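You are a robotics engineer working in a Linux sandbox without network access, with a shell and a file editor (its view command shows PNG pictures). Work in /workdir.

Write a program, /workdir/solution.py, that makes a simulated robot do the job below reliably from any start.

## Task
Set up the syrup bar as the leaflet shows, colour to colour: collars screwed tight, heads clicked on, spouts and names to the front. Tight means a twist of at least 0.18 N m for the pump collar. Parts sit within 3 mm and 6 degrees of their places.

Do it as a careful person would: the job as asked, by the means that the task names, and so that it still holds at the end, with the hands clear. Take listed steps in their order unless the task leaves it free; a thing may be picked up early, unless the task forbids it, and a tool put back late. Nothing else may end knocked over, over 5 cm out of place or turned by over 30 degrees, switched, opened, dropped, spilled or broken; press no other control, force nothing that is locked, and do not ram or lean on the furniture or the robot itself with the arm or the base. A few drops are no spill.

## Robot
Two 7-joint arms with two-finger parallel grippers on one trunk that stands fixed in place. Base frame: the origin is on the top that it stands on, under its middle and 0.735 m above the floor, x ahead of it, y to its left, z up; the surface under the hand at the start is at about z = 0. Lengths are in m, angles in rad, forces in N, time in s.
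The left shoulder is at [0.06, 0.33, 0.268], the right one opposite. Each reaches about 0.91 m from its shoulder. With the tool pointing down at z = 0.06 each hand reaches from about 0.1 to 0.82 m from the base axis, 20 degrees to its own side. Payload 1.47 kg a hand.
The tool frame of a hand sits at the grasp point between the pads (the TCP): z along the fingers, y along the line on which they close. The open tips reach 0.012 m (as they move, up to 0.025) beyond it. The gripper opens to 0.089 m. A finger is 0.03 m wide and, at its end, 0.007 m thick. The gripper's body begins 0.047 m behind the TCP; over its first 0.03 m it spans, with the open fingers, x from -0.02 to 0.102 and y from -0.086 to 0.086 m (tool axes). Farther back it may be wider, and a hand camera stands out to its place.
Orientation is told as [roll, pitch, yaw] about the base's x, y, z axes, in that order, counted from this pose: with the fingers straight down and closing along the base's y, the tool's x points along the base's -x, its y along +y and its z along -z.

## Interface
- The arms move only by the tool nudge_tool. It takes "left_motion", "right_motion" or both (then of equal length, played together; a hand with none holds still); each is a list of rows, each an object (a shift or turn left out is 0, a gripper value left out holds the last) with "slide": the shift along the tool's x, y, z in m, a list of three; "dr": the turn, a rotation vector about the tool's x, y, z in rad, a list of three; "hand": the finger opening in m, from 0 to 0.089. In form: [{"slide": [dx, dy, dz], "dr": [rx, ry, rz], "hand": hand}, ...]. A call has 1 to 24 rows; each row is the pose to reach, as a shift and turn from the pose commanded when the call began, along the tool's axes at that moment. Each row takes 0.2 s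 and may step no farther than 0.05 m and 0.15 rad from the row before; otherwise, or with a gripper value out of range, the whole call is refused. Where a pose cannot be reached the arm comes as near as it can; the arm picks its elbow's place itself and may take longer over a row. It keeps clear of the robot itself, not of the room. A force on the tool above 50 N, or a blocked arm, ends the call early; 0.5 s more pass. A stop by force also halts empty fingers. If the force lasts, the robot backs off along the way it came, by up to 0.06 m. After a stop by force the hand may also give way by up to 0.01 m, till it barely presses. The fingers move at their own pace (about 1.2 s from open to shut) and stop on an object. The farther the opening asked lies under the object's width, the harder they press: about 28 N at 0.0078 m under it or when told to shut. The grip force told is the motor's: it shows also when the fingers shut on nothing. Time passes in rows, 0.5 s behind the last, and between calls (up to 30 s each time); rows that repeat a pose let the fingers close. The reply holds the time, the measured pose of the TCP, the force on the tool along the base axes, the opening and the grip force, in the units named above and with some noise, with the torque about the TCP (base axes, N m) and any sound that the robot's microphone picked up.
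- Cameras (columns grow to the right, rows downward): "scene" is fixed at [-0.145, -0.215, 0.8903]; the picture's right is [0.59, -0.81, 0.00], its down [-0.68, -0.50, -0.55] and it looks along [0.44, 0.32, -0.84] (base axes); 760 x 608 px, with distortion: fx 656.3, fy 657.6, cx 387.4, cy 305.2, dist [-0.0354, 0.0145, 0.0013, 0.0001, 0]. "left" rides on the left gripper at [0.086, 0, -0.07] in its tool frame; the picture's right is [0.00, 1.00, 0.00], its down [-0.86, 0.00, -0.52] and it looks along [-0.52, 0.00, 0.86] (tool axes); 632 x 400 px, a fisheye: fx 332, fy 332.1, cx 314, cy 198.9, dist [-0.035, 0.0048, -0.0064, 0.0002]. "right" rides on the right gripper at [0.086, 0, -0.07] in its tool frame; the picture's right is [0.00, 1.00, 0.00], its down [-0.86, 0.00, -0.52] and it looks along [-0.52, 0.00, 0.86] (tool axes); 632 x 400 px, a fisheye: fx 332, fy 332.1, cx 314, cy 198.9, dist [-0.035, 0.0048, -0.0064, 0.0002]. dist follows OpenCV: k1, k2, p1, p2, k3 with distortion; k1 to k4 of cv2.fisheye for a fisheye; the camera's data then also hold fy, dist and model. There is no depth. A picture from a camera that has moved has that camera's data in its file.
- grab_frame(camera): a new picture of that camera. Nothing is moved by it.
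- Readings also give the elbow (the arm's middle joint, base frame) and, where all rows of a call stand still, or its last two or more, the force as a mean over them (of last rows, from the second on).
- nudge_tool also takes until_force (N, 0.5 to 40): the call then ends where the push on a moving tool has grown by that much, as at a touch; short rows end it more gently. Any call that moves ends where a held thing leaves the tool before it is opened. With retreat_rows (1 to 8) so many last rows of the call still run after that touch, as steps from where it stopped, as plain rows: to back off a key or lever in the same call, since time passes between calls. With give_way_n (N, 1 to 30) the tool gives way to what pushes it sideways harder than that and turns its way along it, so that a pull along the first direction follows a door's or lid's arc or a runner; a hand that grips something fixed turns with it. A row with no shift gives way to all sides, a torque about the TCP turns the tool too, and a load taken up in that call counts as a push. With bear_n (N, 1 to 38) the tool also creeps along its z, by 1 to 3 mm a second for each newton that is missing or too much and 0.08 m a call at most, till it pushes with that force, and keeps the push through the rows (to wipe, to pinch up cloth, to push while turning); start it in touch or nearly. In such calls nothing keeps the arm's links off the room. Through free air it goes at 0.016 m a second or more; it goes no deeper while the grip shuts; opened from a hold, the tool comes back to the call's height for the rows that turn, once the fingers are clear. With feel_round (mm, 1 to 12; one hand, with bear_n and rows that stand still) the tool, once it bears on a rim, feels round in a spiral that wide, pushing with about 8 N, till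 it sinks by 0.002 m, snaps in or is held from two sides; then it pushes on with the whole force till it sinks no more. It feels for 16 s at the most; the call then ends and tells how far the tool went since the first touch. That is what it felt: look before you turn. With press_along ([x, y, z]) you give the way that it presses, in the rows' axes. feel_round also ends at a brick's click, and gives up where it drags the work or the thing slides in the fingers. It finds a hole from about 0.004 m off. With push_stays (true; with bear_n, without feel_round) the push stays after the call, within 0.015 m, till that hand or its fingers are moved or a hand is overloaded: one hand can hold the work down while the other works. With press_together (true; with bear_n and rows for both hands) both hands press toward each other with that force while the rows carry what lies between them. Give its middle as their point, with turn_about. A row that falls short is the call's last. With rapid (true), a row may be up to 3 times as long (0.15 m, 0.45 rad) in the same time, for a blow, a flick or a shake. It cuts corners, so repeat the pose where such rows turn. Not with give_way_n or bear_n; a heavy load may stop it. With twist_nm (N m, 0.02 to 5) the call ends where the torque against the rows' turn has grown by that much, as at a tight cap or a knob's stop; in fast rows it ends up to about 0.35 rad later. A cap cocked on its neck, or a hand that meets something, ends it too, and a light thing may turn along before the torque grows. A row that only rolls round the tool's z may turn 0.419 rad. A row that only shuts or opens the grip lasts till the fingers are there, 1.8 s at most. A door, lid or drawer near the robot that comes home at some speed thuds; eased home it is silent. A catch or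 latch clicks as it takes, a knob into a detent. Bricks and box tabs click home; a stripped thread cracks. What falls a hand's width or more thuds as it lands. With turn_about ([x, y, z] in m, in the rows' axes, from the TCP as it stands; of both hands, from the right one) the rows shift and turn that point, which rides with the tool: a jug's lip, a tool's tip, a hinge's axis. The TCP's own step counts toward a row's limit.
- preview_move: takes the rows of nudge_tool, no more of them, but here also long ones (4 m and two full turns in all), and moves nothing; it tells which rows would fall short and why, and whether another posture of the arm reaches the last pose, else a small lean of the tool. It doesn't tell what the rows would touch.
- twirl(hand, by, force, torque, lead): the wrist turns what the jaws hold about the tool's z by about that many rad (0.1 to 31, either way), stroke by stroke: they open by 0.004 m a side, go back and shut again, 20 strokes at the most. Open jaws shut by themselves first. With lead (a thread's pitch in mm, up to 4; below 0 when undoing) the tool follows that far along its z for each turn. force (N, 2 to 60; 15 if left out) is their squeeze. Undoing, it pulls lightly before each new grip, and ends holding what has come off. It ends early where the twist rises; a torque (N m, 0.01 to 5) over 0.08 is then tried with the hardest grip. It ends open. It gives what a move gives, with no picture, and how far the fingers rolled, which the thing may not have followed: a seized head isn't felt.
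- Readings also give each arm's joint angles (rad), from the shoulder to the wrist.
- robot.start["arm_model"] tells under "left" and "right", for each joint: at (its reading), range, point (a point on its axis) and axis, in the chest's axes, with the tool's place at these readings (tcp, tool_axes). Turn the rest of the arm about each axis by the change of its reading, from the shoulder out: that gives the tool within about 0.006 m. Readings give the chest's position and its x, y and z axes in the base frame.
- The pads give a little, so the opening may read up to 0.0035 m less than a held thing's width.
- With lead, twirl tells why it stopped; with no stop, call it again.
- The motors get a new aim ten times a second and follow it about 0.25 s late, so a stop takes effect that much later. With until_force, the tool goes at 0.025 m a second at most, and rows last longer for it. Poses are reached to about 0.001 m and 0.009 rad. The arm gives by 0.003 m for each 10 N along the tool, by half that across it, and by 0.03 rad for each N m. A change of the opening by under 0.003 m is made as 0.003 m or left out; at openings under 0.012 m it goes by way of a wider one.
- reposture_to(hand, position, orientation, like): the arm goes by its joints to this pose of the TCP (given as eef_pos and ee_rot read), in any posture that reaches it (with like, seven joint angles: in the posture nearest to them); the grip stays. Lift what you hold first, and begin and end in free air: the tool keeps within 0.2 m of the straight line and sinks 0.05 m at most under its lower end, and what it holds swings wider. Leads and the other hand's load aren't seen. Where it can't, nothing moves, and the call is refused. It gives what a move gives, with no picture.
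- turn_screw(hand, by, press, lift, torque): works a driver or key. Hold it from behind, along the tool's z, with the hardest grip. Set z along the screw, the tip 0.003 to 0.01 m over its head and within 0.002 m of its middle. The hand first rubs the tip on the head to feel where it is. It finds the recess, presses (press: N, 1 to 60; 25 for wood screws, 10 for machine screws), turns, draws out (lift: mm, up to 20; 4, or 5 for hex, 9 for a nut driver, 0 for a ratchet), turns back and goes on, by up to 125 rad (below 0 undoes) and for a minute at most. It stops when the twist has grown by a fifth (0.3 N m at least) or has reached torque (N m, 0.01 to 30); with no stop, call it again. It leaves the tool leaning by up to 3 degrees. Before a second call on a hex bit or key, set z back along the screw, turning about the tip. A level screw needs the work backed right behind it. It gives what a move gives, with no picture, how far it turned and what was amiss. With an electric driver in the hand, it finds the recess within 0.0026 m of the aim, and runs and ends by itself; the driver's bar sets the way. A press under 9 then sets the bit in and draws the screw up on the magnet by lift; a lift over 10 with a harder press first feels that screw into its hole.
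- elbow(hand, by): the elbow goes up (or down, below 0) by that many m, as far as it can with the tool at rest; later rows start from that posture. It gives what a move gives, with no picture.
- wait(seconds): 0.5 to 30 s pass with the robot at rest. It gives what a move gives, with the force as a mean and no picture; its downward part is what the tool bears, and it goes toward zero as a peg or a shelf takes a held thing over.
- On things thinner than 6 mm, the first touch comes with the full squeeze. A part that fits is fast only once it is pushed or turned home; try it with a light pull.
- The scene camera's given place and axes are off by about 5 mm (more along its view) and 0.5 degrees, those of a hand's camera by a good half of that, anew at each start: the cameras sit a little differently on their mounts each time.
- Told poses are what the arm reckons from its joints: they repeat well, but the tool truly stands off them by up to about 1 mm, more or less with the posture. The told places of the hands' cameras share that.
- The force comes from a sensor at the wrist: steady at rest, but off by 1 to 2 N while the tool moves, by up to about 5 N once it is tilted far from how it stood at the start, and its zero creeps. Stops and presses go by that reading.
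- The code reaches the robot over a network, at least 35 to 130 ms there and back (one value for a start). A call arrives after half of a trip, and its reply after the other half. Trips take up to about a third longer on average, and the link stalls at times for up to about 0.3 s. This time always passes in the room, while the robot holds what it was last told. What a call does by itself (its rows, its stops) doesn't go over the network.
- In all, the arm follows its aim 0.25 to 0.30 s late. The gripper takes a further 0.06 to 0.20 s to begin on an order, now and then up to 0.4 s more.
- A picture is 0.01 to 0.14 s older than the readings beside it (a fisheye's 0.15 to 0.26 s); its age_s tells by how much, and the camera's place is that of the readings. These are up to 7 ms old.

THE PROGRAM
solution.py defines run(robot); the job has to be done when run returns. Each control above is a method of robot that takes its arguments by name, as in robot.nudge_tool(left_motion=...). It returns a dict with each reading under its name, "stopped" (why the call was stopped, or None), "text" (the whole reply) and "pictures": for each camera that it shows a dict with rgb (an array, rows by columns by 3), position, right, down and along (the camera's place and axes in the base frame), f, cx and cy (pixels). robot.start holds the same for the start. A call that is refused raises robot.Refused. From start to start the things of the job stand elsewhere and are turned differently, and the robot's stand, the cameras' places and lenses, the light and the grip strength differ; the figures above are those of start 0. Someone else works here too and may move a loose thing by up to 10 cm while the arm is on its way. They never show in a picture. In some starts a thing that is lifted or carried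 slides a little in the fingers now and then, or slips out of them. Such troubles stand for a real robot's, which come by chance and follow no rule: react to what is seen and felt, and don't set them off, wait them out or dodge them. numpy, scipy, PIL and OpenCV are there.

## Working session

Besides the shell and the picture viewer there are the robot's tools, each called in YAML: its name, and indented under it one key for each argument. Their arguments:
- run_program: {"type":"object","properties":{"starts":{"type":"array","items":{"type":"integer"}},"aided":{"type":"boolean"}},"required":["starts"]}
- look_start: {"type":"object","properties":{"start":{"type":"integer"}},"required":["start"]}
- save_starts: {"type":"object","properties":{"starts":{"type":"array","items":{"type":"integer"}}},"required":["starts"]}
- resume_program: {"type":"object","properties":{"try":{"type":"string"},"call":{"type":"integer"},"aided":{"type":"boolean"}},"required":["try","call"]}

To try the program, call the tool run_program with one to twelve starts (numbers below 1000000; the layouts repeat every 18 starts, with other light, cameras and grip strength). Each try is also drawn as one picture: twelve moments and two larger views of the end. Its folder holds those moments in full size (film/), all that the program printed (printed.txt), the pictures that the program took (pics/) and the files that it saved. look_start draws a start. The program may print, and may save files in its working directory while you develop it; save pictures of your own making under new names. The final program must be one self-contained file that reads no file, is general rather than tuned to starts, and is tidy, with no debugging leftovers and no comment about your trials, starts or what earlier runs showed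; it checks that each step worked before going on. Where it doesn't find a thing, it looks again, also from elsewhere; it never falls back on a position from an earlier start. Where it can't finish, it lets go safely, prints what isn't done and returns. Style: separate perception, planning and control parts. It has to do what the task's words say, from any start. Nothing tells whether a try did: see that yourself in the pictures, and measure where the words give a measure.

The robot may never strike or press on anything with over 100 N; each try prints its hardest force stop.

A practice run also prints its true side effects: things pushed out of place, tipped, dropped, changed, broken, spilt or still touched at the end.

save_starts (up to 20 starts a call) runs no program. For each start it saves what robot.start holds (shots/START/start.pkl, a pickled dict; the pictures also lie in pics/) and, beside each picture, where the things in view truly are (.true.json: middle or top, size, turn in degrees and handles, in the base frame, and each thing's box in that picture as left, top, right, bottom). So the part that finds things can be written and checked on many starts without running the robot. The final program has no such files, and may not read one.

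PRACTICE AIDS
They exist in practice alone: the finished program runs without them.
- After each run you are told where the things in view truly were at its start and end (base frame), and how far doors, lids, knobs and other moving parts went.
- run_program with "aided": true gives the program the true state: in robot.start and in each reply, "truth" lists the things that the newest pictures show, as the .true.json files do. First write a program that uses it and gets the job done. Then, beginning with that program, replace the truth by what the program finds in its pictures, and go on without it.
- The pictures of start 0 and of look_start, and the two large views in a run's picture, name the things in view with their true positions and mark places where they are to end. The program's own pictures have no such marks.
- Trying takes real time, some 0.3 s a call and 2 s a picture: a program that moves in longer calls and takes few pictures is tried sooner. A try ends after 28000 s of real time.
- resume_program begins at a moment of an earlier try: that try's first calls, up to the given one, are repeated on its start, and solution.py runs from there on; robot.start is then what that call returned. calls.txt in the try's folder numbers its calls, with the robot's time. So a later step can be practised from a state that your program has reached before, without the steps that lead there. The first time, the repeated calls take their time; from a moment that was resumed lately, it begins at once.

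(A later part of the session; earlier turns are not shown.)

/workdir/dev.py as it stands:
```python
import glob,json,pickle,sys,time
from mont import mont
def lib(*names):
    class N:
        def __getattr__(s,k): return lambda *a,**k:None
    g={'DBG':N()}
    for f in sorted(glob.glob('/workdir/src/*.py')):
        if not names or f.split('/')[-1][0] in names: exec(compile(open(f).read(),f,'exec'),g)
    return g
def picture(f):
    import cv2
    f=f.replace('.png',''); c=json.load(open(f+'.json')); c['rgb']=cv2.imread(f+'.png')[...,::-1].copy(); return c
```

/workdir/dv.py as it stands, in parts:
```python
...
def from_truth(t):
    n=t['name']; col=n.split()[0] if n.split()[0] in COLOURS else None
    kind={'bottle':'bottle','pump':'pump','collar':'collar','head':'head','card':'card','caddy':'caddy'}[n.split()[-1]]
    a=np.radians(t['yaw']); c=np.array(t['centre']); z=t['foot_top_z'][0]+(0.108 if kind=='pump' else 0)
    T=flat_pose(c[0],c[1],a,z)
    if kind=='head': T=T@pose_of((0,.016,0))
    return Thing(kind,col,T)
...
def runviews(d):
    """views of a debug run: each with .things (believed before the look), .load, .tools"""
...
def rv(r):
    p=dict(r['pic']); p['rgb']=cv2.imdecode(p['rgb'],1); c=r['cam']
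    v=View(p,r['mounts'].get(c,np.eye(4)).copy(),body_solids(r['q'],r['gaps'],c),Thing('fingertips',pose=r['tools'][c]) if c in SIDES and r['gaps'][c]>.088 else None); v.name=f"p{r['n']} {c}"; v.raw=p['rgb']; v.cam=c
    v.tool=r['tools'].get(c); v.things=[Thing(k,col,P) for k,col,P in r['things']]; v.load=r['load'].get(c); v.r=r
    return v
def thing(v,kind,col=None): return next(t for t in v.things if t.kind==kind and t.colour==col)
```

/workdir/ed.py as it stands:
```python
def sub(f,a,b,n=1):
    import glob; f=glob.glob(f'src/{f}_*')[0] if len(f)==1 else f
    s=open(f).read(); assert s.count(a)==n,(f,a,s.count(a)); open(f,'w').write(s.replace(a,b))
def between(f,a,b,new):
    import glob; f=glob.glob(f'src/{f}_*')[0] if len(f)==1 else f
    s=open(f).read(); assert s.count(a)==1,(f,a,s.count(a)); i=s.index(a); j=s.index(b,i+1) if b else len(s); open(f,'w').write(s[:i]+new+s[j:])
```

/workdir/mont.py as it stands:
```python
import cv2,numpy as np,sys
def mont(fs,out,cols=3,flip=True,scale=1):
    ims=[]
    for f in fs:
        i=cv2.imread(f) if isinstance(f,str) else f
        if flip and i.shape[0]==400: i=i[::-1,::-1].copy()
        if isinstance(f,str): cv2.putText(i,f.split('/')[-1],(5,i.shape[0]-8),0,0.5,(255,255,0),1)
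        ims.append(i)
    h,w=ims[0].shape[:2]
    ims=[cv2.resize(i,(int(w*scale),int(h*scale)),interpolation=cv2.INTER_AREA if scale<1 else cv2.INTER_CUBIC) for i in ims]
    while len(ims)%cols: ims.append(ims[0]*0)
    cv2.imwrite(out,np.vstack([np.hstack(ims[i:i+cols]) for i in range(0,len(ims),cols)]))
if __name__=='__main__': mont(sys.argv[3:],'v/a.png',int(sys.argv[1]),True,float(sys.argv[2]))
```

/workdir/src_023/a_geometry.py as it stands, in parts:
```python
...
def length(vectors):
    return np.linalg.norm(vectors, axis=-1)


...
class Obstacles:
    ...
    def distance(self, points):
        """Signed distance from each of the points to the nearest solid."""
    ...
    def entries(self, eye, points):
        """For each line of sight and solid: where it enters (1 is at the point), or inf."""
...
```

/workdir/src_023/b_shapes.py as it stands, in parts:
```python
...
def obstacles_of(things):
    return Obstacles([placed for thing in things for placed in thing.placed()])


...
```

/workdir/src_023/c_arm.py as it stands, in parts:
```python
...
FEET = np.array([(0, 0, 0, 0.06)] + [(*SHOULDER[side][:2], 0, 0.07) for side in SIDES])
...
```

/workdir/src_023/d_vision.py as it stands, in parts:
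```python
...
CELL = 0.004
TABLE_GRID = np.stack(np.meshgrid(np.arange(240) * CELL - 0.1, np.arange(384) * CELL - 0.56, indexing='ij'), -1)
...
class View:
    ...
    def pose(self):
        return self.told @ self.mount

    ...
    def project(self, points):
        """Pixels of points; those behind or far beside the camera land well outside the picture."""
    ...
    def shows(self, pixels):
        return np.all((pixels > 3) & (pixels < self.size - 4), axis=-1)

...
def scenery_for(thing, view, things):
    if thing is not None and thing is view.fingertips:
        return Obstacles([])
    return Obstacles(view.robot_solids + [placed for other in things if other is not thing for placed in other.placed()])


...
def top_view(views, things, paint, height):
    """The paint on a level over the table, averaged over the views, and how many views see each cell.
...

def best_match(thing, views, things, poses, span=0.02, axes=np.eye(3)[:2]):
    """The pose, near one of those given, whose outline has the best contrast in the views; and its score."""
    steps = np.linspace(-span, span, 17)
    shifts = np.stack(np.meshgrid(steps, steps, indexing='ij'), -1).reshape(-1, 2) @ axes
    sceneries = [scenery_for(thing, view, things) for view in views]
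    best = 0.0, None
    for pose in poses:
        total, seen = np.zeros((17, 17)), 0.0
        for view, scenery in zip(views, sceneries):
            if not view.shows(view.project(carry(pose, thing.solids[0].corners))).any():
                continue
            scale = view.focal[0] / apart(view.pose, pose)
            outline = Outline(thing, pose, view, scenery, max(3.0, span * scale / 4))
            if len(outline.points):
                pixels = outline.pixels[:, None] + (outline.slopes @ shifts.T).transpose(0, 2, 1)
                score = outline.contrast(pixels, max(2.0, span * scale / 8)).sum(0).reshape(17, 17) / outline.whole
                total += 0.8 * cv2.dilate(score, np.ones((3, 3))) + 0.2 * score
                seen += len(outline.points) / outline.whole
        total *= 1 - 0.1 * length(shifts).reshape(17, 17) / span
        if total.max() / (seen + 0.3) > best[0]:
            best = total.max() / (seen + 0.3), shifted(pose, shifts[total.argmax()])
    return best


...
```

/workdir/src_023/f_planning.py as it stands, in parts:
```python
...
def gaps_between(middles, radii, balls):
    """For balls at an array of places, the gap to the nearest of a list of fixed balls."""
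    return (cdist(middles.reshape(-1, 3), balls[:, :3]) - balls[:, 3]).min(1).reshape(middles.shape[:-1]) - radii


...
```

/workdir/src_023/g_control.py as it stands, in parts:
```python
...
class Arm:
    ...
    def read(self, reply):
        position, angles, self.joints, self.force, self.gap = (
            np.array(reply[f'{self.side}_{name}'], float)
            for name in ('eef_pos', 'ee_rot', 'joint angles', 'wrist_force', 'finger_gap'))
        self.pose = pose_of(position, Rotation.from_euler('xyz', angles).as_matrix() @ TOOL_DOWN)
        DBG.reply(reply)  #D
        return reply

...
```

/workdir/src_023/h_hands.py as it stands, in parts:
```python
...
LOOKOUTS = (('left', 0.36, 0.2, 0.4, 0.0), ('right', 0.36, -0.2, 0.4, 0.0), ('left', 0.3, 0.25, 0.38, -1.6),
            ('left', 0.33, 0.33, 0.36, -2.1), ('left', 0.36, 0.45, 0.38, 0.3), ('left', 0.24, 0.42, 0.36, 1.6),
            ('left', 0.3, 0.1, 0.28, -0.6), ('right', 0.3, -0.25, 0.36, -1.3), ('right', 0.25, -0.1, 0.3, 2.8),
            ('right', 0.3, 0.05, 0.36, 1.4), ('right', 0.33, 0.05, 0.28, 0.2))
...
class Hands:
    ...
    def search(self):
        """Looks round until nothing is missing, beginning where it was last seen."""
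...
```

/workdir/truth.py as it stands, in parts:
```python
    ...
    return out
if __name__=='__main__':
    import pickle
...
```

run_program:
  starts: [1,2,3,4,5,6,7,8]
  aided: true

```text
start 1: the program ran to its end; ended at 429 s after 231 calls; force stops 0; side effects: none; picture: runs/025_start1/film.png
truly, at the start (base frame, m): syrup caddy middle [0.326, 0.101, 0.02], turned -90.0 degrees; yellow syrup bottle middle [0.203, 0.105, 0.061], turned 69.0 degrees; yellow syrup pump middle [0.436, 0.286, 0.088], turned -93.0 degrees; yellow name card middle [0.448, -0.2, 0.028], turned -88.0 degrees; red syrup bottle middle [0.303, 0.54, 0.061], turned -64.0 degrees; red syrup pump middle [0.442, 0.409, 0.088], turned -93.0 degrees; red name card middle [0.451, -0.28, 0.028], turned -88.0 degrees; green syrup bottle middle [0.174, 0.267, 0.061], turned -148.0 degrees; green syrup pump middle [0.439, 0.347, 0.088], turned -93.0 degrees; green name card middle [0.445, -0.12, 0.028], turned -88.0 degrees; pump collar middle [0.136, -0.044, 0.009], turned 57.0 degrees; yellow pump head middle [0.238, -0.156, 0.012], turned -43.0 degrees; pump collar middle [0.127, -0.144, 0.009], turned -92.0 degrees; red pump head middle [0.215, -0.086, 0.012], turned -115.0 degrees; pump collar middle [0.145, -0.246, 0.009], turned -105.0 degrees; green pump head middle [0.362, -0.191, 0.012], turned -81.0 degrees
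truly, at the end (base frame, m): syrup caddy middle [0.326, 0.101, 0.02], turned -90.0 degrees; yellow syrup bottle middle [0.175, 0.18, 0.025], turned 71.0 degrees; yellow syrup pump middle [0.36, 0.159, 0.043], turned -140.0 degrees; yellow name card middle [0.491, -0.17, 0.002], turned -86.0 degrees; red syrup bottle middle [0.355, 0.605, 0.025], turned -1.0 degrees; red syrup pump middle [0.302, 0.312, 0.01], turned -57.0 degrees; red name card middle [0.451, -0.28, 0.028], turned -88.0 degrees; green syrup bottle middle [0.17, 0.268, 0.061], turned -149.0 degrees; green syrup pump middle [0.439, 0.347, 0.088], turned -93.0 degrees; green name card middle [0.533, -0.292, 0.002], turned -67.0 degrees; pump collar middle [0.124, 0.08, 0.009], turned -7.0 degrees; yellow pump head middle [0.364, -0.157, 0.009], turned -118.0 degrees; pump collar middle [0.064, 0.02, 0.018], turned -147.0 degrees; red pump head middle [0.359, -0.268, 0.009], turned -147.0 degrees; pump collar middle [0.145, -0.246, 0.009], turned -105.0 degrees; green pump head middle [0.387, -0.199, 0.012], turned -127.0 degrees

start 2: the program ran to its end; ended at 440 s after 239 calls; force stops 0; side effects: none; picture: runs/025_start2/film.png
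truly, at the start (base frame, m): syrup caddy middle [0.338, 0.053, 0.02], turned -177.0 degrees; yellow syrup bottle middle [0.155, 0.143, 0.061], turned 3.0 degrees; yellow syrup pump middle [0.293, 0.206, 0.088], turned -57.0 degrees; yellow name card middle [0.465, -0.197, 0.028], turned -91.0 degrees; red syrup bottle middle [0.273, 0.535, 0.061], turned -171.0 degrees; red syrup pump middle [0.225, 0.31, 0.088], turned -57.0 degrees; red name card middle [0.463, -0.277, 0.028], turned -91.0 degrees; green syrup bottle middle [0.142, 0.018, 0.061], turned -22.0 degrees; green syrup pump middle [0.259, 0.258, 0.088], turned -57.0 degrees; green name card middle [0.467, -0.117, 0.028], turned -91.0 degrees; pump collar middle [0.169, -0.054, 0.009], turned -76.0 degrees; yellow pump head middle [0.345, -0.265, 0.012], turned 36.0 degrees; pump collar middle [0.239, -0.087, 0.009], turned -91.0 degrees; red pump head middle [0.315, -0.061, 0.012], turned -85.0 degrees; pump collar middle [0.164, -0.158, 0.009], turned -84.0 degrees; green pump head middle [0.316, -0.183, 0.012], turned -82.0 degrees
truly, at the end (base frame, m): syrup caddy middle [0.338, 0.053, 0.02], turned -177.0 degrees; yellow syrup bottle middle [0.155, 0.143, 0.061], turned 3.0 degrees; yellow syrup pump middle [0.293, 0.206, 0.088], turned -19.0 degrees; yellow name card middle [0.459, -0.286, 0.038], turned -91.0 degrees; red syrup bottle middle [0.362, 0.591, 0.025], turned 97.0 degrees; red syrup pump middle [0.225, 0.31, 0.088], turned -57.0 degrees; red name card middle [0.465, -0.277, 0.028], turned -91.0 degrees; green syrup bottle middle [0.204, -0.068, 0.025], turned 110.0 degrees; green syrup pump middle [0.264, 0.17, 0.028], turned -37.0 degrees; green name card middle [0.432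, -0.122, 0.011], turned -91.0 degrees; pump collar middle [0.295, -0.124, 0.009], turned 177.0 degrees; yellow pump head middle [0.212, -0.269, 0.009], turned 2.0 degrees; pump collar middle [0.459, -0.038, 0.009], turned -43.0 degrees; red pump head middle [0.295, -0.061, 0.012], turned 62.0 degrees; pump collar middle [0.164, -0.158, 0.009], turned -84.0 degrees; green pump head middle [0.316, -0.183, 0.012], turned -82.0 degrees

start 3: the program ran to its end; ended at 418 s after 229 calls; force stops 0; side effects: syrup collar1 on the floor; picture: runs/025_start3/film.png
truly, at the start (base frame, m): syrup caddy middle [0.417, 0.164, 0.02], turned -82.0 degrees; yellow syrup bottle middle [0.196, 0.308, 0.061], turned -9.0 degrees; yellow syrup pump middle [0.401, 0.359, 0.088], turned -110.0 degrees; yellow name card middle [0.423, -0.155, 0.028], turned -96.0 degrees; red syrup bottle middle [0.278, 0.513, 0.061], turned -34.0 degrees; red syrup pump middle [0.444, 0.476, 0.088], turned -110.0 degrees; red name card middle [0.415, -0.234, 0.028], turned -96.0 degrees; green syrup bottle middle [0.211, 0.151, 0.061], turned 81.0 degrees; green syrup pump middle [0.423, 0.418, 0.088], turned -110.0 degrees; green name card middle [0.432, -0.075, 0.028], turned -96.0 degrees; pump collar middle [0.243, 0.016, 0.009], turned -16.0 degrees; yellow pump head middle [0.28, -0.096, 0.012], turned -21.0 degrees; pump collar middle [0.17, -0.027, 0.009], turned 99.0 degrees; red pump head middle [0.331, -0.029, 0.012], turned -108.0 degrees; pump collar middle [0.16, -0.149, 0.009], turned -104.0 degrees; green pump head middle [0.351, -0.103, 0.012], turned -82.0 degrees
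truly, at the end (base frame, m):

start 4: the program ran to its end; ended at 443 s after 242 calls; force stops 0; side effects: none; picture: runs/025_start4/film.png
truly, at the start (base frame, m): syrup caddy middle [0.285, 0.177, 0.02], turned -132.0 degrees; yellow syrup bottle middle [0.422, 0.602, 0.061], turned 156.0 degrees; yellow syrup pump middle [0.409, 0.351, 0.088], turned -88.0 degrees; yellow name card middle [0.447, -0.113, 0.028], turned -105.0 degrees; red syrup bottle middle [0.619, 0.404, 0.061], turned -95.0 degrees; red syrup pump middle [0.404, 0.475, 0.088], turned -88.0 degrees; red name card middle [0.427, -0.19, 0.028], turned -105.0 degrees; green syrup bottle middle [0.189, 0.397, 0.061], turned -146.0 degrees; green syrup pump middle [0.406, 0.413, 0.088], turned -88.0 degrees; green name card middle [0.467, -0.035, 0.028], turned -105.0 degrees; pump collar middle [0.244, -0.021, 0.009], turned 81.0 degrees; yellow pump head middle [0.301, -0.204, 0.012], turned -92.0 degrees; pump collar middle [0.163, -0.042, 0.009], turned 33.0 degrees; red pump head middle [0.315, -0.035, 0.012], turned -98.0 degrees; pump collar middle [0.18, -0.113, 0.009], turned -60.0 degrees; green pump head middle [0.348, -0.12, 0.012], turned -60.0 degrees
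truly, at the end (base frame, m):

start 5: the program ran to its end; ended at 416 s after 228 calls; force stops 0; side effects: none; picture: runs/025_start5/film.png
truly, at the start (base frame, m): syrup caddy middle [0.262, 0.148, 0.02], turned 169.0 degrees; yellow syrup bottle middle [0.266, 0.473, 0.061], turned -173.0 degrees; yellow syrup pump middle [0.401, 0.292, 0.088], turned -64.0 degrees; yellow name card middle [0.474, -0.219, 0.028], turned -111.0 degrees; red syrup bottle middle [0.383, 0.509, 0.061], turned 25.0 degrees; red syrup pump middle [0.348, 0.404, 0.088], turned -64.0 degrees; red name card middle [0.445, -0.293, 0.028], turned -111.0 degrees; green syrup bottle middle [0.163, -0.051, 0.061], turned -8.0 degrees; green syrup pump middle [0.375, 0.348, 0.088], turned -64.0 degrees; green name card middle [0.503, -0.144, 0.028], turned -111.0 degrees; pump collar middle [0.312, -0.097, 0.009], turned -99.0 degrees; yellow pump head middle [0.284, -0.236, 0.012], turned -80.0 degrees; pump collar middle [0.172, -0.143, 0.009], turned -40.0 degrees; red pump head middle [0.382, -0.011, 0.012], turned 177.0 degrees; pump collar middle [0.17, -0.221, 0.009], turned -125.0 degrees; green pump head middle [0.292, -0.165, 0.012], turned -94.0 degrees
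truly, at the end (base frame, m):

start 6: the program ran to its end; ended at 400 s after 219 calls; force stops 0; side effects: none; picture: runs/025_start6/film.png
truly, at the start (base frame, m): syrup caddy middle [0.386, 0.177, 0.02], turned -86.0 degrees; yellow syrup bottle middle [0.214, 0.212, 0.061], turned -67.0 degrees; yellow syrup pump middle [0.469, 0.396, 0.088], turned -99.0 degrees; yellow name card middle [0.44, -0.103, 0.028], turned -97.0 degrees; red syrup bottle middle [0.37, 0.649, 0.061], turned 130.0 degrees; red syrup pump middle [0.489, 0.519, 0.088], turned -99.0 degrees; red name card middle [0.43, -0.182, 0.028], turned -97.0 degrees; green syrup bottle middle [0.23, 0.094, 0.061], turned 8.0 degrees; green syrup pump middle [0.479, 0.457, 0.088], turned -99.0 degrees; green name card middle [0.45, -0.023, 0.028], turned -97.0 degrees; pump collar middle [0.214, 0.019, 0.009], turned -99.0 degrees; yellow pump head middle [0.256, -0.125, 0.012], turned -86.0 degrees; pump collar middle [0.216, -0.062, 0.009], turned -76.0 degrees; red pump head middle [0.354, -0.007, 0.012], turned -86.0 degrees; pump collar middle [0.271, -0.181, 0.009], turned 88.0 degrees; green pump head middle [0.299, -0.07, 0.012], turned -80.0 degrees
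truly, at the end (base frame, m):

start 7: the program ran to its end; ended at 435 s after 231 calls; force stops 0; side effects: none; picture: runs/025_start7/film.png
truly, at the start (base frame, m): syrup caddy middle [0.232, 0.178, 0.02], turned -172.0 degrees; yellow syrup bottle middle [0.068, 0.465, 0.061], turned 132.0 degrees; yellow syrup pump middle [0.403, 0.315, 0.088], turned -94.0 degrees; yellow name card middle [0.395, -0.065, 0.028], turned -91.0 degrees; red syrup bottle middle [0.277, 0.338, 0.061], turned -45.0 degrees; red syrup pump middle [0.412, 0.439, 0.088], turned -94.0 degrees; red name card middle [0.395, -0.145, 0.028], turned -91.0 degrees; green syrup bottle middle [0.348, 0.609, 0.061], turned -79.0 degrees; green syrup pump middle [0.408, 0.377, 0.088], turned -94.0 degrees; green name card middle [0.396, 0.015, 0.028], turned -91.0 degrees; pump collar middle [0.213, 0.052, 0.009], turned -113.0 degrees; yellow pump head middle [0.178, -0.181, 0.012], turned -89.0 degrees; pump collar middle [0.205, -0.044, 0.009], turned -80.0 degrees; red pump head middle [0.307, 0.013, 0.012], turned -107.0 degrees; pump collar middle [0.133, -0.044, 0.009], turned -79.0 degrees; green pump head middle [0.317, -0.125, 0.012], turned -108.0 degrees
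truly, at the end (base frame, m):

start 8: the program ran to its end; ended at 455 s after 250 calls; force stops 0; side effects: none; picture: runs/025_start8/film.png
truly, at the start (base frame, m): syrup caddy middle [0.259, 0.145, 0.02], turned 9.0 degrees; yellow syrup bottle middle [0.143, 0.459, 0.061], turned 160.0 degrees; yellow syrup pump middle [0.345, 0.434, 0.088], turned -83.0 degrees; yellow name card middle [0.395, -0.041, 0.028], turned -79.0 degrees; red syrup bottle middle [0.225, 0.263, 0.061], turned 141.0 degrees; red syrup pump middle [0.33, 0.557, 0.088], turned -83.0 degrees; red name card middle [0.41, -0.12, 0.028], turned -79.0 degrees; green syrup bottle middle [0.548, 0.451, 0.061], turned 142.0 degrees; green syrup pump middle [0.338, 0.495, 0.088], turned -83.0 degrees; green name card middle [0.38, 0.037, 0.028], turned -79.0 degrees; pump collar middle [0.162, 0.024, 0.009], turned -63.0 degrees; yellow pump head middle [0.284, -0.142, 0.012], turned -119.0 degrees; pump collar middle [0.116, -0.062, 0.009], turned -56.0 degrees; red pump head middle [0.31, -0.01, 0.012], turned -65.0 degrees; pump collar middle [0.192, -0.097, 0.009], turned 91.0 degrees; green pump head middle [0.305, -0.07, 0.012], turned -98.0 degrees
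truly, at the end (base frame, m): syrup caddy middle [0.259, 0.145, 0.02], turned 9.0 degrees; yellow syrup bottle middle [0.143, 0.459, 0.061], turned 160.0 degrees; yellow syrup pump middle [0.338, 0.434, 0.088], turned -71.0 degrees; yellow name card middle [0.329, 0.071, 0.01], turned -171.0 degrees; red syrup bottle middle [0.314, 0.297, 0.025], turned 44.0 degrees; red syrup pump middle [0.22, 0.424, 0.01], turned 2.0 degrees; red name card middle [0.41, -0.069, 0.018], turned -80.0 degrees; green syrup bottle middle [0.426, 0.333, 0.025], turned -176.0 degrees; green syrup pump middle [0.333, 0.496, 0.088], turned -87.0 degrees; green name card middle [0.383, 0.037, 0.028], turned -79.0 degrees; pump collar middle [0.331, -0.028, 0.009], turned -39.0 degrees; yellow pump head middle [0.544, -0.263, 0.012], turned -128.0 degrees; pump collar middle [0.116, -0.062, 0.009], turned -56.0 degrees; red pump head middle [0.282, 0.048, 0.012], turned -53.0 degrees; pump collar middle [0.442, -0.015, 0.018], turned 102.0 degrees; green pump head middle [0.305, -0.07, 0.012], turned -98.0 degrees
```

```bash
cd /workdir && cat > fl.py <<'EOF'
from dv import *
import re
def fallen(s):
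    R=runviews(f'025_start{s}'); log=open(f'runs/025_start{s}/log.txt').read()
    n=int(re.search(r'p(\d+) +LOOKOUTS',log)[1])+1
    def objs(rs):
        out=[]
        for r in rs:
            for o in r['truth']:
                if not any(p['name']==o['name'] and length(np.subtract(p['centre'],o['centre']))<.01 for p in out): out.append(o)
        return out
    A,B=objs(R[:12]),objs(R[n:][::-1])
    F=[o for o in B if not any(p['name']==o['name'] and length(np.subtract(p['centre'],o['centre']))<.002 for p in A)]
    return R,n,F
if __name__=='__main__':
    tiles={}
    for s in range(1,9):
        R,n,F=fallen(s); V=[rv(r) for r in R[n:]]
        for o in F:
            c=np.array(o['centre']); best=None
            for v in V:
                px=v.project(c[None])[0]
                if v.shows(px) and np.all(scenery_for(None,v,v.things).entries(v.pose[:3,3],c[None])>.93):
                    d=length(c-v.pose[:3,3])
                    if best is None or d<best[0]: best=d,v,px
            k=o['name'].split()[-1]
            if best:
                d,v,px=best; h=int({'bottle':.09,'pump':.1,'collar':.035,'head':.05,'card':.05,'caddy':.2}[k]*332/d)
                im=cv2.resize(cv2.getRectSubPix(np.ascontiguousarray(v.raw[...,::-1]),(2*h,2*h),tuple(px)),(130,130),interpolation=cv2.INTER_CUBIC)[::-1,::-1]; im=(255*(im/255)**.7).astype(np.uint8)
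            else: im=np.zeros((130,130,3),np.uint8)
            cv2.putText(im,f"{s} t{o['tilt']} z{o['centre'][2]*1000:.0f}",(2,12),0,.4,(255,255,255),1); tiles.setdefault(k,[]).append((im,s,o))
    rows=[]
    for k,T in tiles.items():
        print(k,[(s,o['tilt'],[round(z*1000) for z in o['foot_top_z']]) for _,s,o in T]); rows+=[t[0] for t in T]
    rows+=[0*rows[0]]*(-len(rows)%11)
    cv2.imwrite('v/a.png',np.vstack([np.hstack(rows[i:i+11]) for i in range(0,len(rows),11)]))
EOF
python3 fl.py
```

```text
bottle [(1, 90, [0, 50]), (1, 90, [0, 50]), (1, 0, [0, 122]), (2, 90, [0, 50]), (2, 90, [0, 50]), (8, 90, [0, 50]), (8, 90, [0, 50])]
pump [(1, 89, [26, 60]), (1, 85, [-16, 35]), (2, 76, [-5, 62]), (8, 0, [12, 164]), (8, 85, [-13, 32]), (8, 0, [12, 164])]
card [(1, 90, [0, 3]), (1, 90, [0, 3]), (2, 22, [16, 60]), (2, 7, [5, 51]), (2, 114, [0, 22]), (3, 90, [0, 3]), (3, 114, [0, 22]), (3, 7, [5, 51]), (4, 90, [0, 3]), (4, 99, [0, 23]), (5, 90, [0, 8]), (5, 77, [11, 71]), (6, 7, [5, 51]), (6, 22, [16, 60]), (6, 97, [0, 23]), (7, 90, [0, 3]), (7, 90, [0, 20]), (8, 90, [0, 19]), (8, 90, [16, 19]), (8, 7, [5, 51])]
collar [(1, 180, [0, 18]), (1, 90, [-8, 45]), (2, 0, [0, 18]), (2, 0, [0, 18]), (3, 134, [-6, 44]), (3, 180, [-735, -717]), (4, 172, [10, 35]), (5, 65, [-2, 48]), (5, 90, [-7, 45]), (6, 75, [-1, 45]), (7, 121, [-6, 48]), (8, 0, [0, 18]), (8, 141, [-3, 39])]
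head [(1, 83, [-11, 29]), (1, 83, [-11, 29]), (1, 0, [0, 24]), (2, 83, [-11, 29]), (2, 180, [0, 24]), (3, 82, [-10, 32]), (3, 83, [-11, 29]), (4, 83, [-11, 29]), (4, 180, [0, 24]), (5, 180, [0, 24]), (5, 0, [0, 24]), (6, 0, [0, 24]), (6, 83, [-11, 29]), (7, 0, [0, 24]), (7, 180, [3, 27]), (8, 180, [0, 24]), (8, 0, [0, 24])]
```

View /workdir/v/a.png

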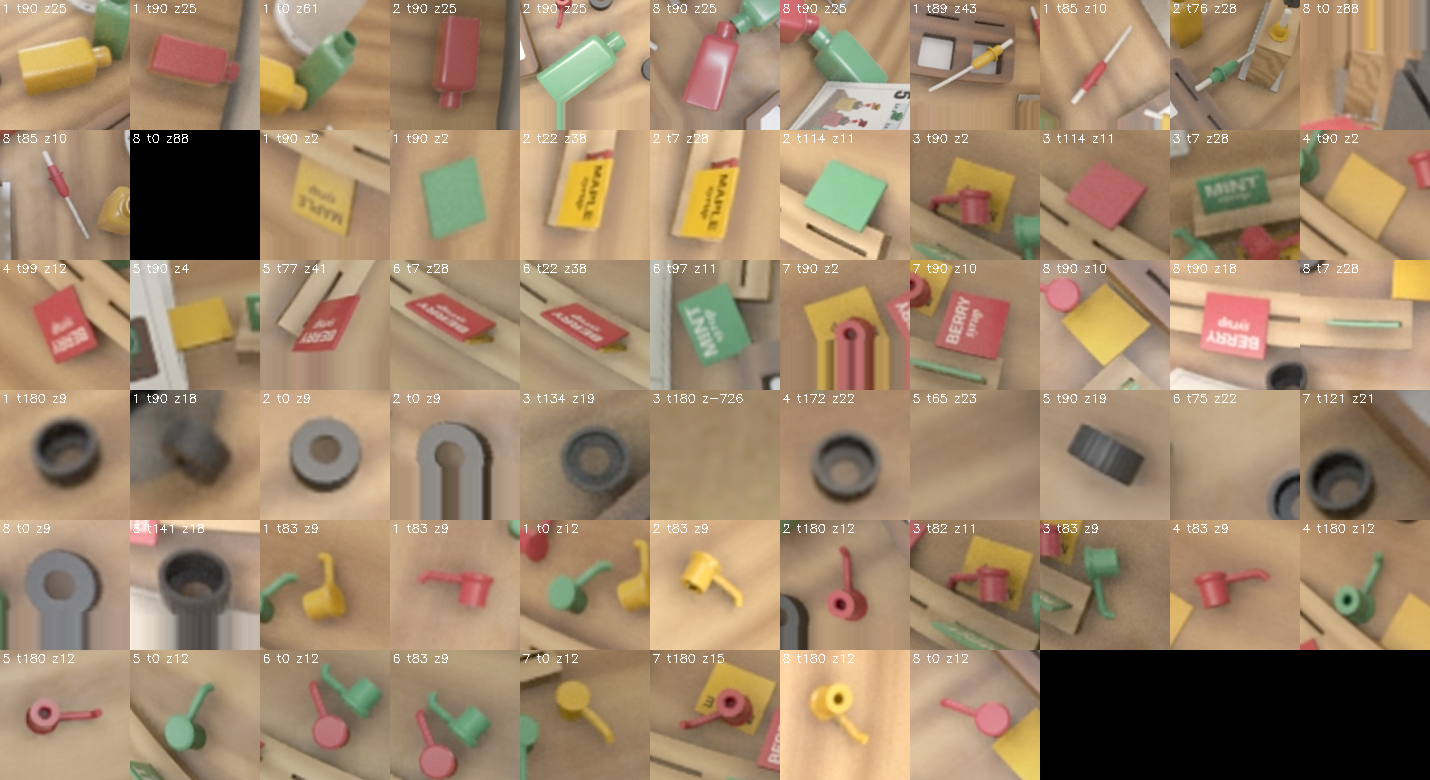

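```bash
cd /workdir && for s in 4 6; do grep -E "TROUBLE|TOSSED|LOOKOUTS|MOVED|reply" runs/025_start$s/log.txt | sed 's/  */ /g' | cut -c1-130 | tail -22; echo; done; cat > x.py <<'EOF'
from dv import *
for s in (3,4,5,6,7):
    R=runviews(f'025_start{s}'); print(s,len(R),[len(r['truth']) for r in R[20:]])
EOF
python3 x.py
```

```text
 182 p22 reply None {'heard': 'thud'}
 183 p22 MOVED red pump head [0.374, -0.066, 0.01] -> [0.378, -0.065, 0.009] -139.0 83
 183 p22 TOSSED red head [ 0.331 -0.038 0.283]
 210 p25 MOVED yellow name card [0.41, -0.096, 0.01] -> [0.406, -0.093, 0.002] -104.0 90
 216 p25 MOVED red pump head [0.378, -0.065, 0.009] -> [0.368, -0.034, 0.009] -91.0 83
 216 p25 MOVED green pump head [0.348, -0.121, 0.166] -> [0.387, -0.146, 0.012] 79.0 177
 216 p25 reply None {'heard': 'thud'}
 217 p25 TOSSED green head [ 0.362 -0.113 0.308]
 254 p28 MOVED pump collar [0.18, -0.113, 0.009] -> [0.314, -0.14, 0.022] -138.0 172
 254 p28 reply None {'heard': 'thud'}
 256 p28 TOSSED red collar [ 0.181 -0.114 0.301]
 279 p31 reply None {'heard': 'thud'}
 280 p31 TOSSED yellow collar [0.209 0.041 0.29 ]
 307 p34 reply None {'heard': 'thud'}
 308 p34 TOSSED yellow pump [0.408 0.352 0.479]
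 331 p37 reply None {'heard': 'thud, thud'}
 332 p37 TOSSED green pump [0.371 0.345 0.394]
 361 p40 reply None {'heard': 'thud'}
 362 p40 TOSSED yellow bottle [0.392 0.509 0.36 ]
 390 p43 reply None {'heard': 'thud'}
 391 p43 TOSSED red bottle [0.616 0.404 0.424]
 391 p43 LOOKOUTS

 120 p16 TOSSED green card [0.427 0.018 0.317]
 152 p19 MOVED red name card [0.43, -0.179, 0.246] -> [0.436, -0.103, 0.038] -97.0 22
 152 p19 reply None {'heard': 'thud'}
 153 p19 TOSSED red card [ 0.406 -0.065 0.317]
 181 p22 MOVED green pump head [0.299, -0.069, 0.233] -> [0.366, -0.028, 0.009] 33.0 83
 181 p22 reply None {'heard': 'thud'}
 182 p22 TOSSED green head [0.34 0.024 0.288]
 185 p23 TROUBLE not where it was: yellow card, red head
 216 p26 MOVED pump collar [0.214, 0.019, 0.009] -> [0.238, 0.032, 0.022] -7.0 75
 216 p26 reply None {'heard': 'thud'}
 217 p26 TOSSED green collar [ 0.312 -0.05 0.291]
 240 p29 reply None {'heard': 'thud'}
 241 p29 TOSSED red collar [0.281 0.03 0.291]
 267 p32 reply None {'heard': 'thud'}
 268 p32 TOSSED yellow pump [0.423 0.272 0.394]
 292 p35 reply None {'heard': 'thud'}
 293 p35 TOSSED green pump [0.478 0.456 0.479]
 320 p38 reply None {'heard': 'thud'}
 322 p38 TOSSED red bottle [0.376 0.512 0.359]
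 349 p41 reply None {'heard': 'thud'}
 350 p41 TOSSED green bottle [0.318 0.141 0.36 ]
 350 p41 LOOKOUTS

3 55 [16, 16, 16, 16, 16, 16, 16, 16, 16, 16, 16, 16, 16, 16, 16, 16, 16, 16, 16, 16, 16, 16, 16, 16, 16, 16, 16, 16, 16, 16, 16, 16, 16, 16, 16]
4 55 [16, 16, 16, 16, 16, 16, 16, 16, 16, 16, 16, 16, 16, 16, 16, 16, 16, 16, 16, 16, 16, 16, 16, 16, 16, 16, 16, 16, 16, 16, 16, 16, 16, 16, 16]
5 55 [16, 16, 16, 16, 16, 16, 16, 16, 16, 16, 16, 16, 16, 16, 16, 16, 16, 16, 16, 16, 16, 16, 16, 16, 16, 16, 16, 16, 16, 16, 16, 16, 16, 16, 16]
6 53 [16, 16, 16, 16, 16, 16, 16, 16, 16, 16, 16, 16, 16, 16, 16, 16, 16, 16, 16, 16, 16, 16, 16, 16, 16, 16, 16, 16, 16, 16, 16, 16, 16]
7 55 [16, 16, 16, 16, 16, 16, 16, 16, 16, 16, 16, 16, 16, 16, 16, 16, 16, 16, 16, 16, 16, 16, 16, 16, 16, 16, 16, 16, 16, 16, 16, 16, 16, 16, 16]
```

View /workdir/runs/025_start4/film.png

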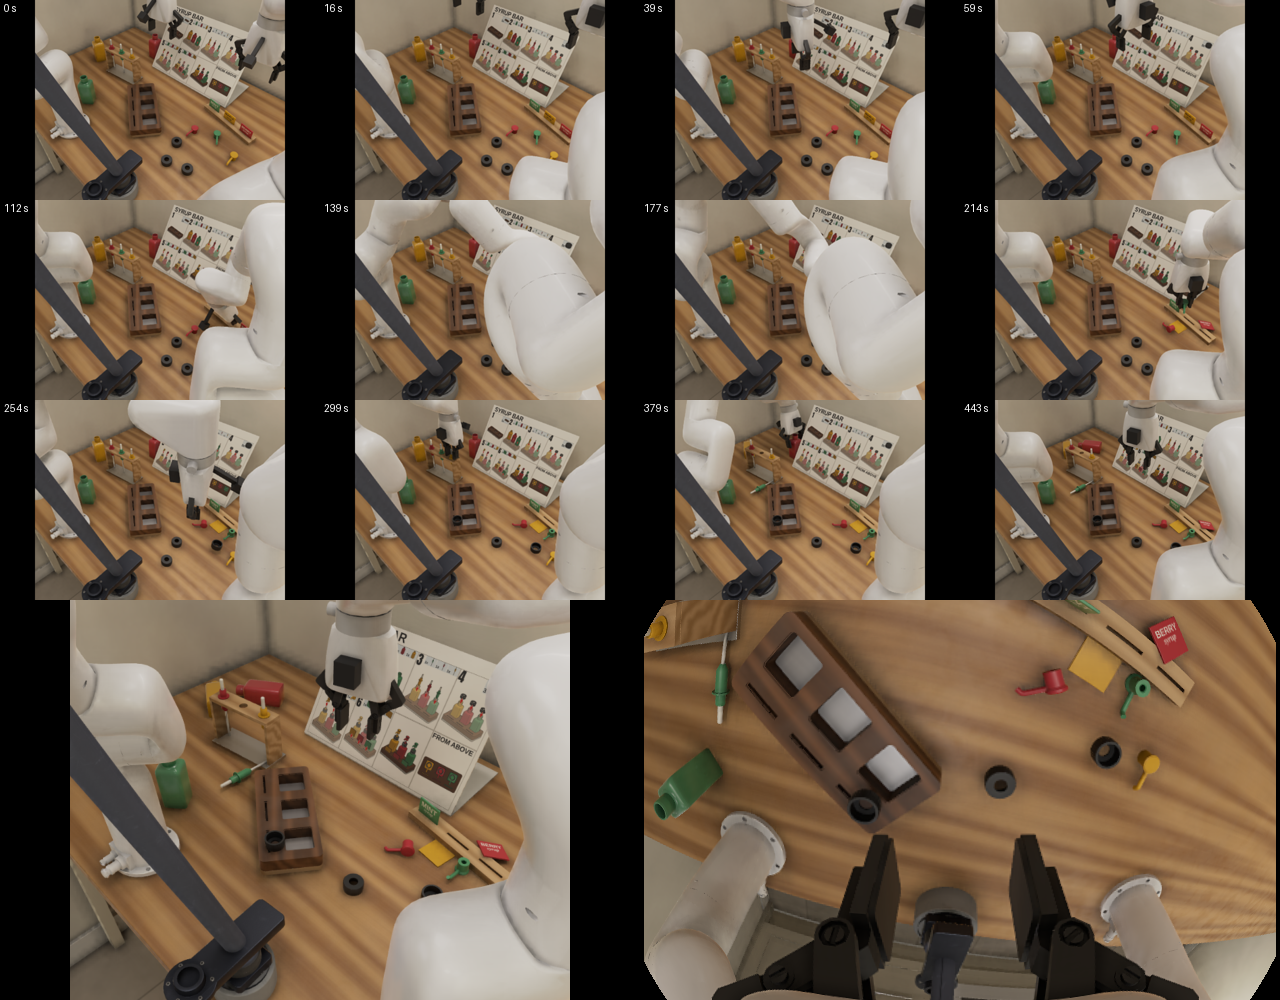

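```bash
cd /workdir && cat dev.py | head -30 && python3 - <<'EOF'
from ed import *
sub('d','''def best_match(''','''def blobs(thing, views, things, heights, allowed, most=4):
    """Yields the points at which the views agree on the thing's first paint and no known thing accounts for it."""
    spread = length(thing.solids[0].half) / 2 / CELL
    scores = []
    for height in heights:
        paint, count = top_view(views, things, thing.solids[0].paint, height)
        near, wide = (cv2.GaussianBlur(paint ** 2 * count / (count + 1), (0, 0), k * spread) for k in (1, 4))
        scores.append((near - wide) * allowed)
    scores = np.array(scores)
    for _ in range(most):
        level, i, j = np.unravel_index(scores.argmax(), scores.shape)
        thing.score = scores.max()  #D
        if scores.max() < 0.02:
            return
        yield np.array([*TABLE_GRID[i, j], heights[level]])
        scores[:, length(TABLE_GRID - TABLE_GRID[i, j]) < 0.07] = 0


def best_match(''')
EOF
cat > x.py <<'EOF'
from fl import *
import time,sys
for s in map(int,sys.argv[1:]):
    R,n,F=fallen(s); V=[rv(r) for r in R[n:]]; T=V[-1].things
    walls=obstacles_of([t for t in T if t.kind=='wall']); cells=np.insert(TABLE_GRID,2,.015,axis=2)
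    allowed=(walls.distance(cells)>0.005)&(cells[...,0]>-.02)&(gaps_between(cells,0,FEET)>-.01)
    for t in T[:16]:
        if t.pose is None and not (t.kind=='collar' and any(u.kind=='collar' and u.pose is None for u in T[:T.index(t)])):
            t0=time.time(); out=[]
            for p in blobs(t,V,T,np.array([.005,.02,.035,.055,.09,.13]),allowed):
                o=min([o for o in F if o['name'].startswith(t.colour if t.kind!='collar' else 'pump')],key=lambda o:length(p-o['centre']),default=None)
                d=length(p-o['centre']) if o else 1
                out.append(f"{t.score:.2f} "+(f"{o['name'].split()[-1]} {d*1000:.0f}" if d<.05 else str((p*1000).round().astype(int))))
            print(s,t,' | '.join(out),f'{time.time()-t0:.1f}s')
EOF
python3 x.py 1 2 8 4
```

```text
import glob,json,pickle,sys,time
from mont import mont
def lib(*names):
    class N:
        def __getattr__(s,k): return lambda *a,**k:None
    g={'DBG':N()}
    for f in sorted(glob.glob('/workdir/src/*.py')):
        if not names or f.split('/')[-1][0] in names: exec(compile(open(f).read(),f,'exec'),g)
    return g
def picture(f):
    import cv2
    f=f.replace('.png',''); c=json.load(open(f+'.json')); c['rgb']=cv2.imread(f+'.png')[...,::-1].copy(); return c
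1 yellow bottle 0.42 bottle 23 | 0.17 card 6 | 0.17 [168 116  20] | 0.12 head 9 1.5s
1 red bottle 0.43 bottle 8 | 0.24 [372 668   5] | 0.22 [352 528  55] | 0.13 head 10 1.4s
1 yellow card 0.54 bottle 28 | 0.36 card 6 | 0.30 [172 128  20] | 0.29 head 10 1.5s
1 green card 0.51 card 5 | 0.23 head 18 | 0.10 [524  40  55] | 0.07 [ 512 -220   55] 1.5s
1 yellow head 0.57 head 14 | 0.53 bottle 35 | 0.48 card 6 | 0.45 pump 29 1.4s
1 red head 0.58 head 14 | 0.53 pump 28 | 0.53 bottle 46 | 0.52 [352 664   5] 1.4s
1 yellow pump 0.57 head 14 | 0.53 bottle 35 | 0.48 card 6 | 0.44 pump 29 1.6s
1 red pump 0.57 head 14 | 0.53 pump 28 | 0.53 bottle 46 | 0.52 [352 664   5] 1.5s
1 yellow collar 0.39 [ 48   4 130] | 0.33 [692 656  35] | 0.33 collar 6 | 0.29 [640 596  90] 1.7s
2 red bottle 0.55 bottle 12 | 0.24 [332 528  55] | 0.21 [332 664   5] | 0.20 [404 644   5] 1.5s
2 green bottle 0.48 bottle 10 | 0.24 card 9 | 0.17 [ 216 -132    5] | 0.14 [216   4  55] 1.4s
2 yellow card 0.34 card 4 | 0.31 head 9 | 0.13 [292 204 130] | 0.10 [ 468 -360    5] 1.3s
2 green card 0.63 bottle 13 | 0.52 card 9 | 0.25 pump 23 | 0.21 [ 220 -128   20] 1.3s
2 yellow head 0.57 head 14 | 0.54 card 20 | 0.33 [296 204 130] | 0.21 [ 464 -348    5] 1.4s
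2 red head 0.56 head 16 | 0.47 [320 576  55] | 0.40 bottle 35 | 0.27 [524  48  55] 1.3s
2 yellow pump 0.57 head 14 | 0.54 card 20 | 0.33 [296 204 130] | 0.21 [ 464 -348    5] 1.3s
2 green pump 0.66 card 7 | 0.55 bottle 48 | 0.52 bottle 36 | 0.50 pump 23 1.3s
2 yellow collar 0.45 [ 48   8 130] | 0.39 collar 5 | 0.36 collar 5 | 0.30 [ 528 -504   55] 1.3s
8 red bottle 0.41 bottle 11 | 0.17 card 3 | 0.16 [352 348   5] | 0.13 [284 228  55] 1.4s
8 green bottle 0.43 bottle 11 | 0.16 [496 356   5] | 0.11 [360 316  35] | 0.07 [408 264  90] 1.4s
8 yellow card 0.52 card 5 | 0.29 head 11 | 0.10 pump 42 | 0.04 [ 504 -196   55] 1.4s
8 red card 0.53 bottle 35 | 0.44 bottle 38 | 0.33 card 3 | 0.25 head 15 1.3s
8 yellow head 0.65 card 10 | 0.55 head 16 | 0.26 pump 42 | 0.11 [480  76  55] 1.4s
8 red head 0.56 [284 268  55] | 0.54 head 15 | 0.52 pump 34 | 0.50 bottle 35 1.3s
8 yellow pump 0.65 card 10 | 0.54 head 16 | 0.26 pump 42 | 0.11 [480  76  55] 1.3s
8 red pump 0.57 [284 268  55] | 0.54 head 15 | 0.52 pump 34 | 0.50 bottle 35 1.4s
8 red collar 0.51 collar 3 | 0.49 [ 48   8 130] | 0.41 collar 6 | 0.30 [164 152  35] 1.4s
4 yellow bottle 0.43 [488 620  20] | 0.25 [520 684   5] | 0.24 card 3 | 0.24 [468 552  55] 1.4s
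4 red bottle 0.51 [596 552   5] | 0.36 [548 500  55] | 0.19 card 10 | 0.17 [576 620   5] 1.4s
4 yellow card 0.54 [488 620  20] | 0.50 card 3 | 0.34 [520 684   5] | 0.33 [456 556  55] 1.3s
4 red card 0.56 [564 520  55] | 0.46 [612 572   5] | 0.40 card 10 | 0.26 head 15 1.4s
4 red head 0.59 card 12 | 0.53 head 17 | 0.45 [548 512  90] | 0.35 [620 524  20] 1.4s
4 green head 0.52 head 19 | 0.49 [316 348   5] | 0.31 [548  68  55] | 0.18 [548 172  55] 1.3s
4 yellow pump 0.64 card 6 | 0.46 [468 580  55] | 0.41 [516 672   5] | 0.26 [408 348 130] 1.3s
4 green pump 0.52 head 19 | 0.49 [316 348   5] | 0.31 [548  68  55] | 0.18 [548 172  55] 1.3s
4 yellow collar 0.50 [208 128  55] | 0.44 [ 48   4 130] | 0.33 collar 18 | 0.27 [752 696  35] 1.3s
```

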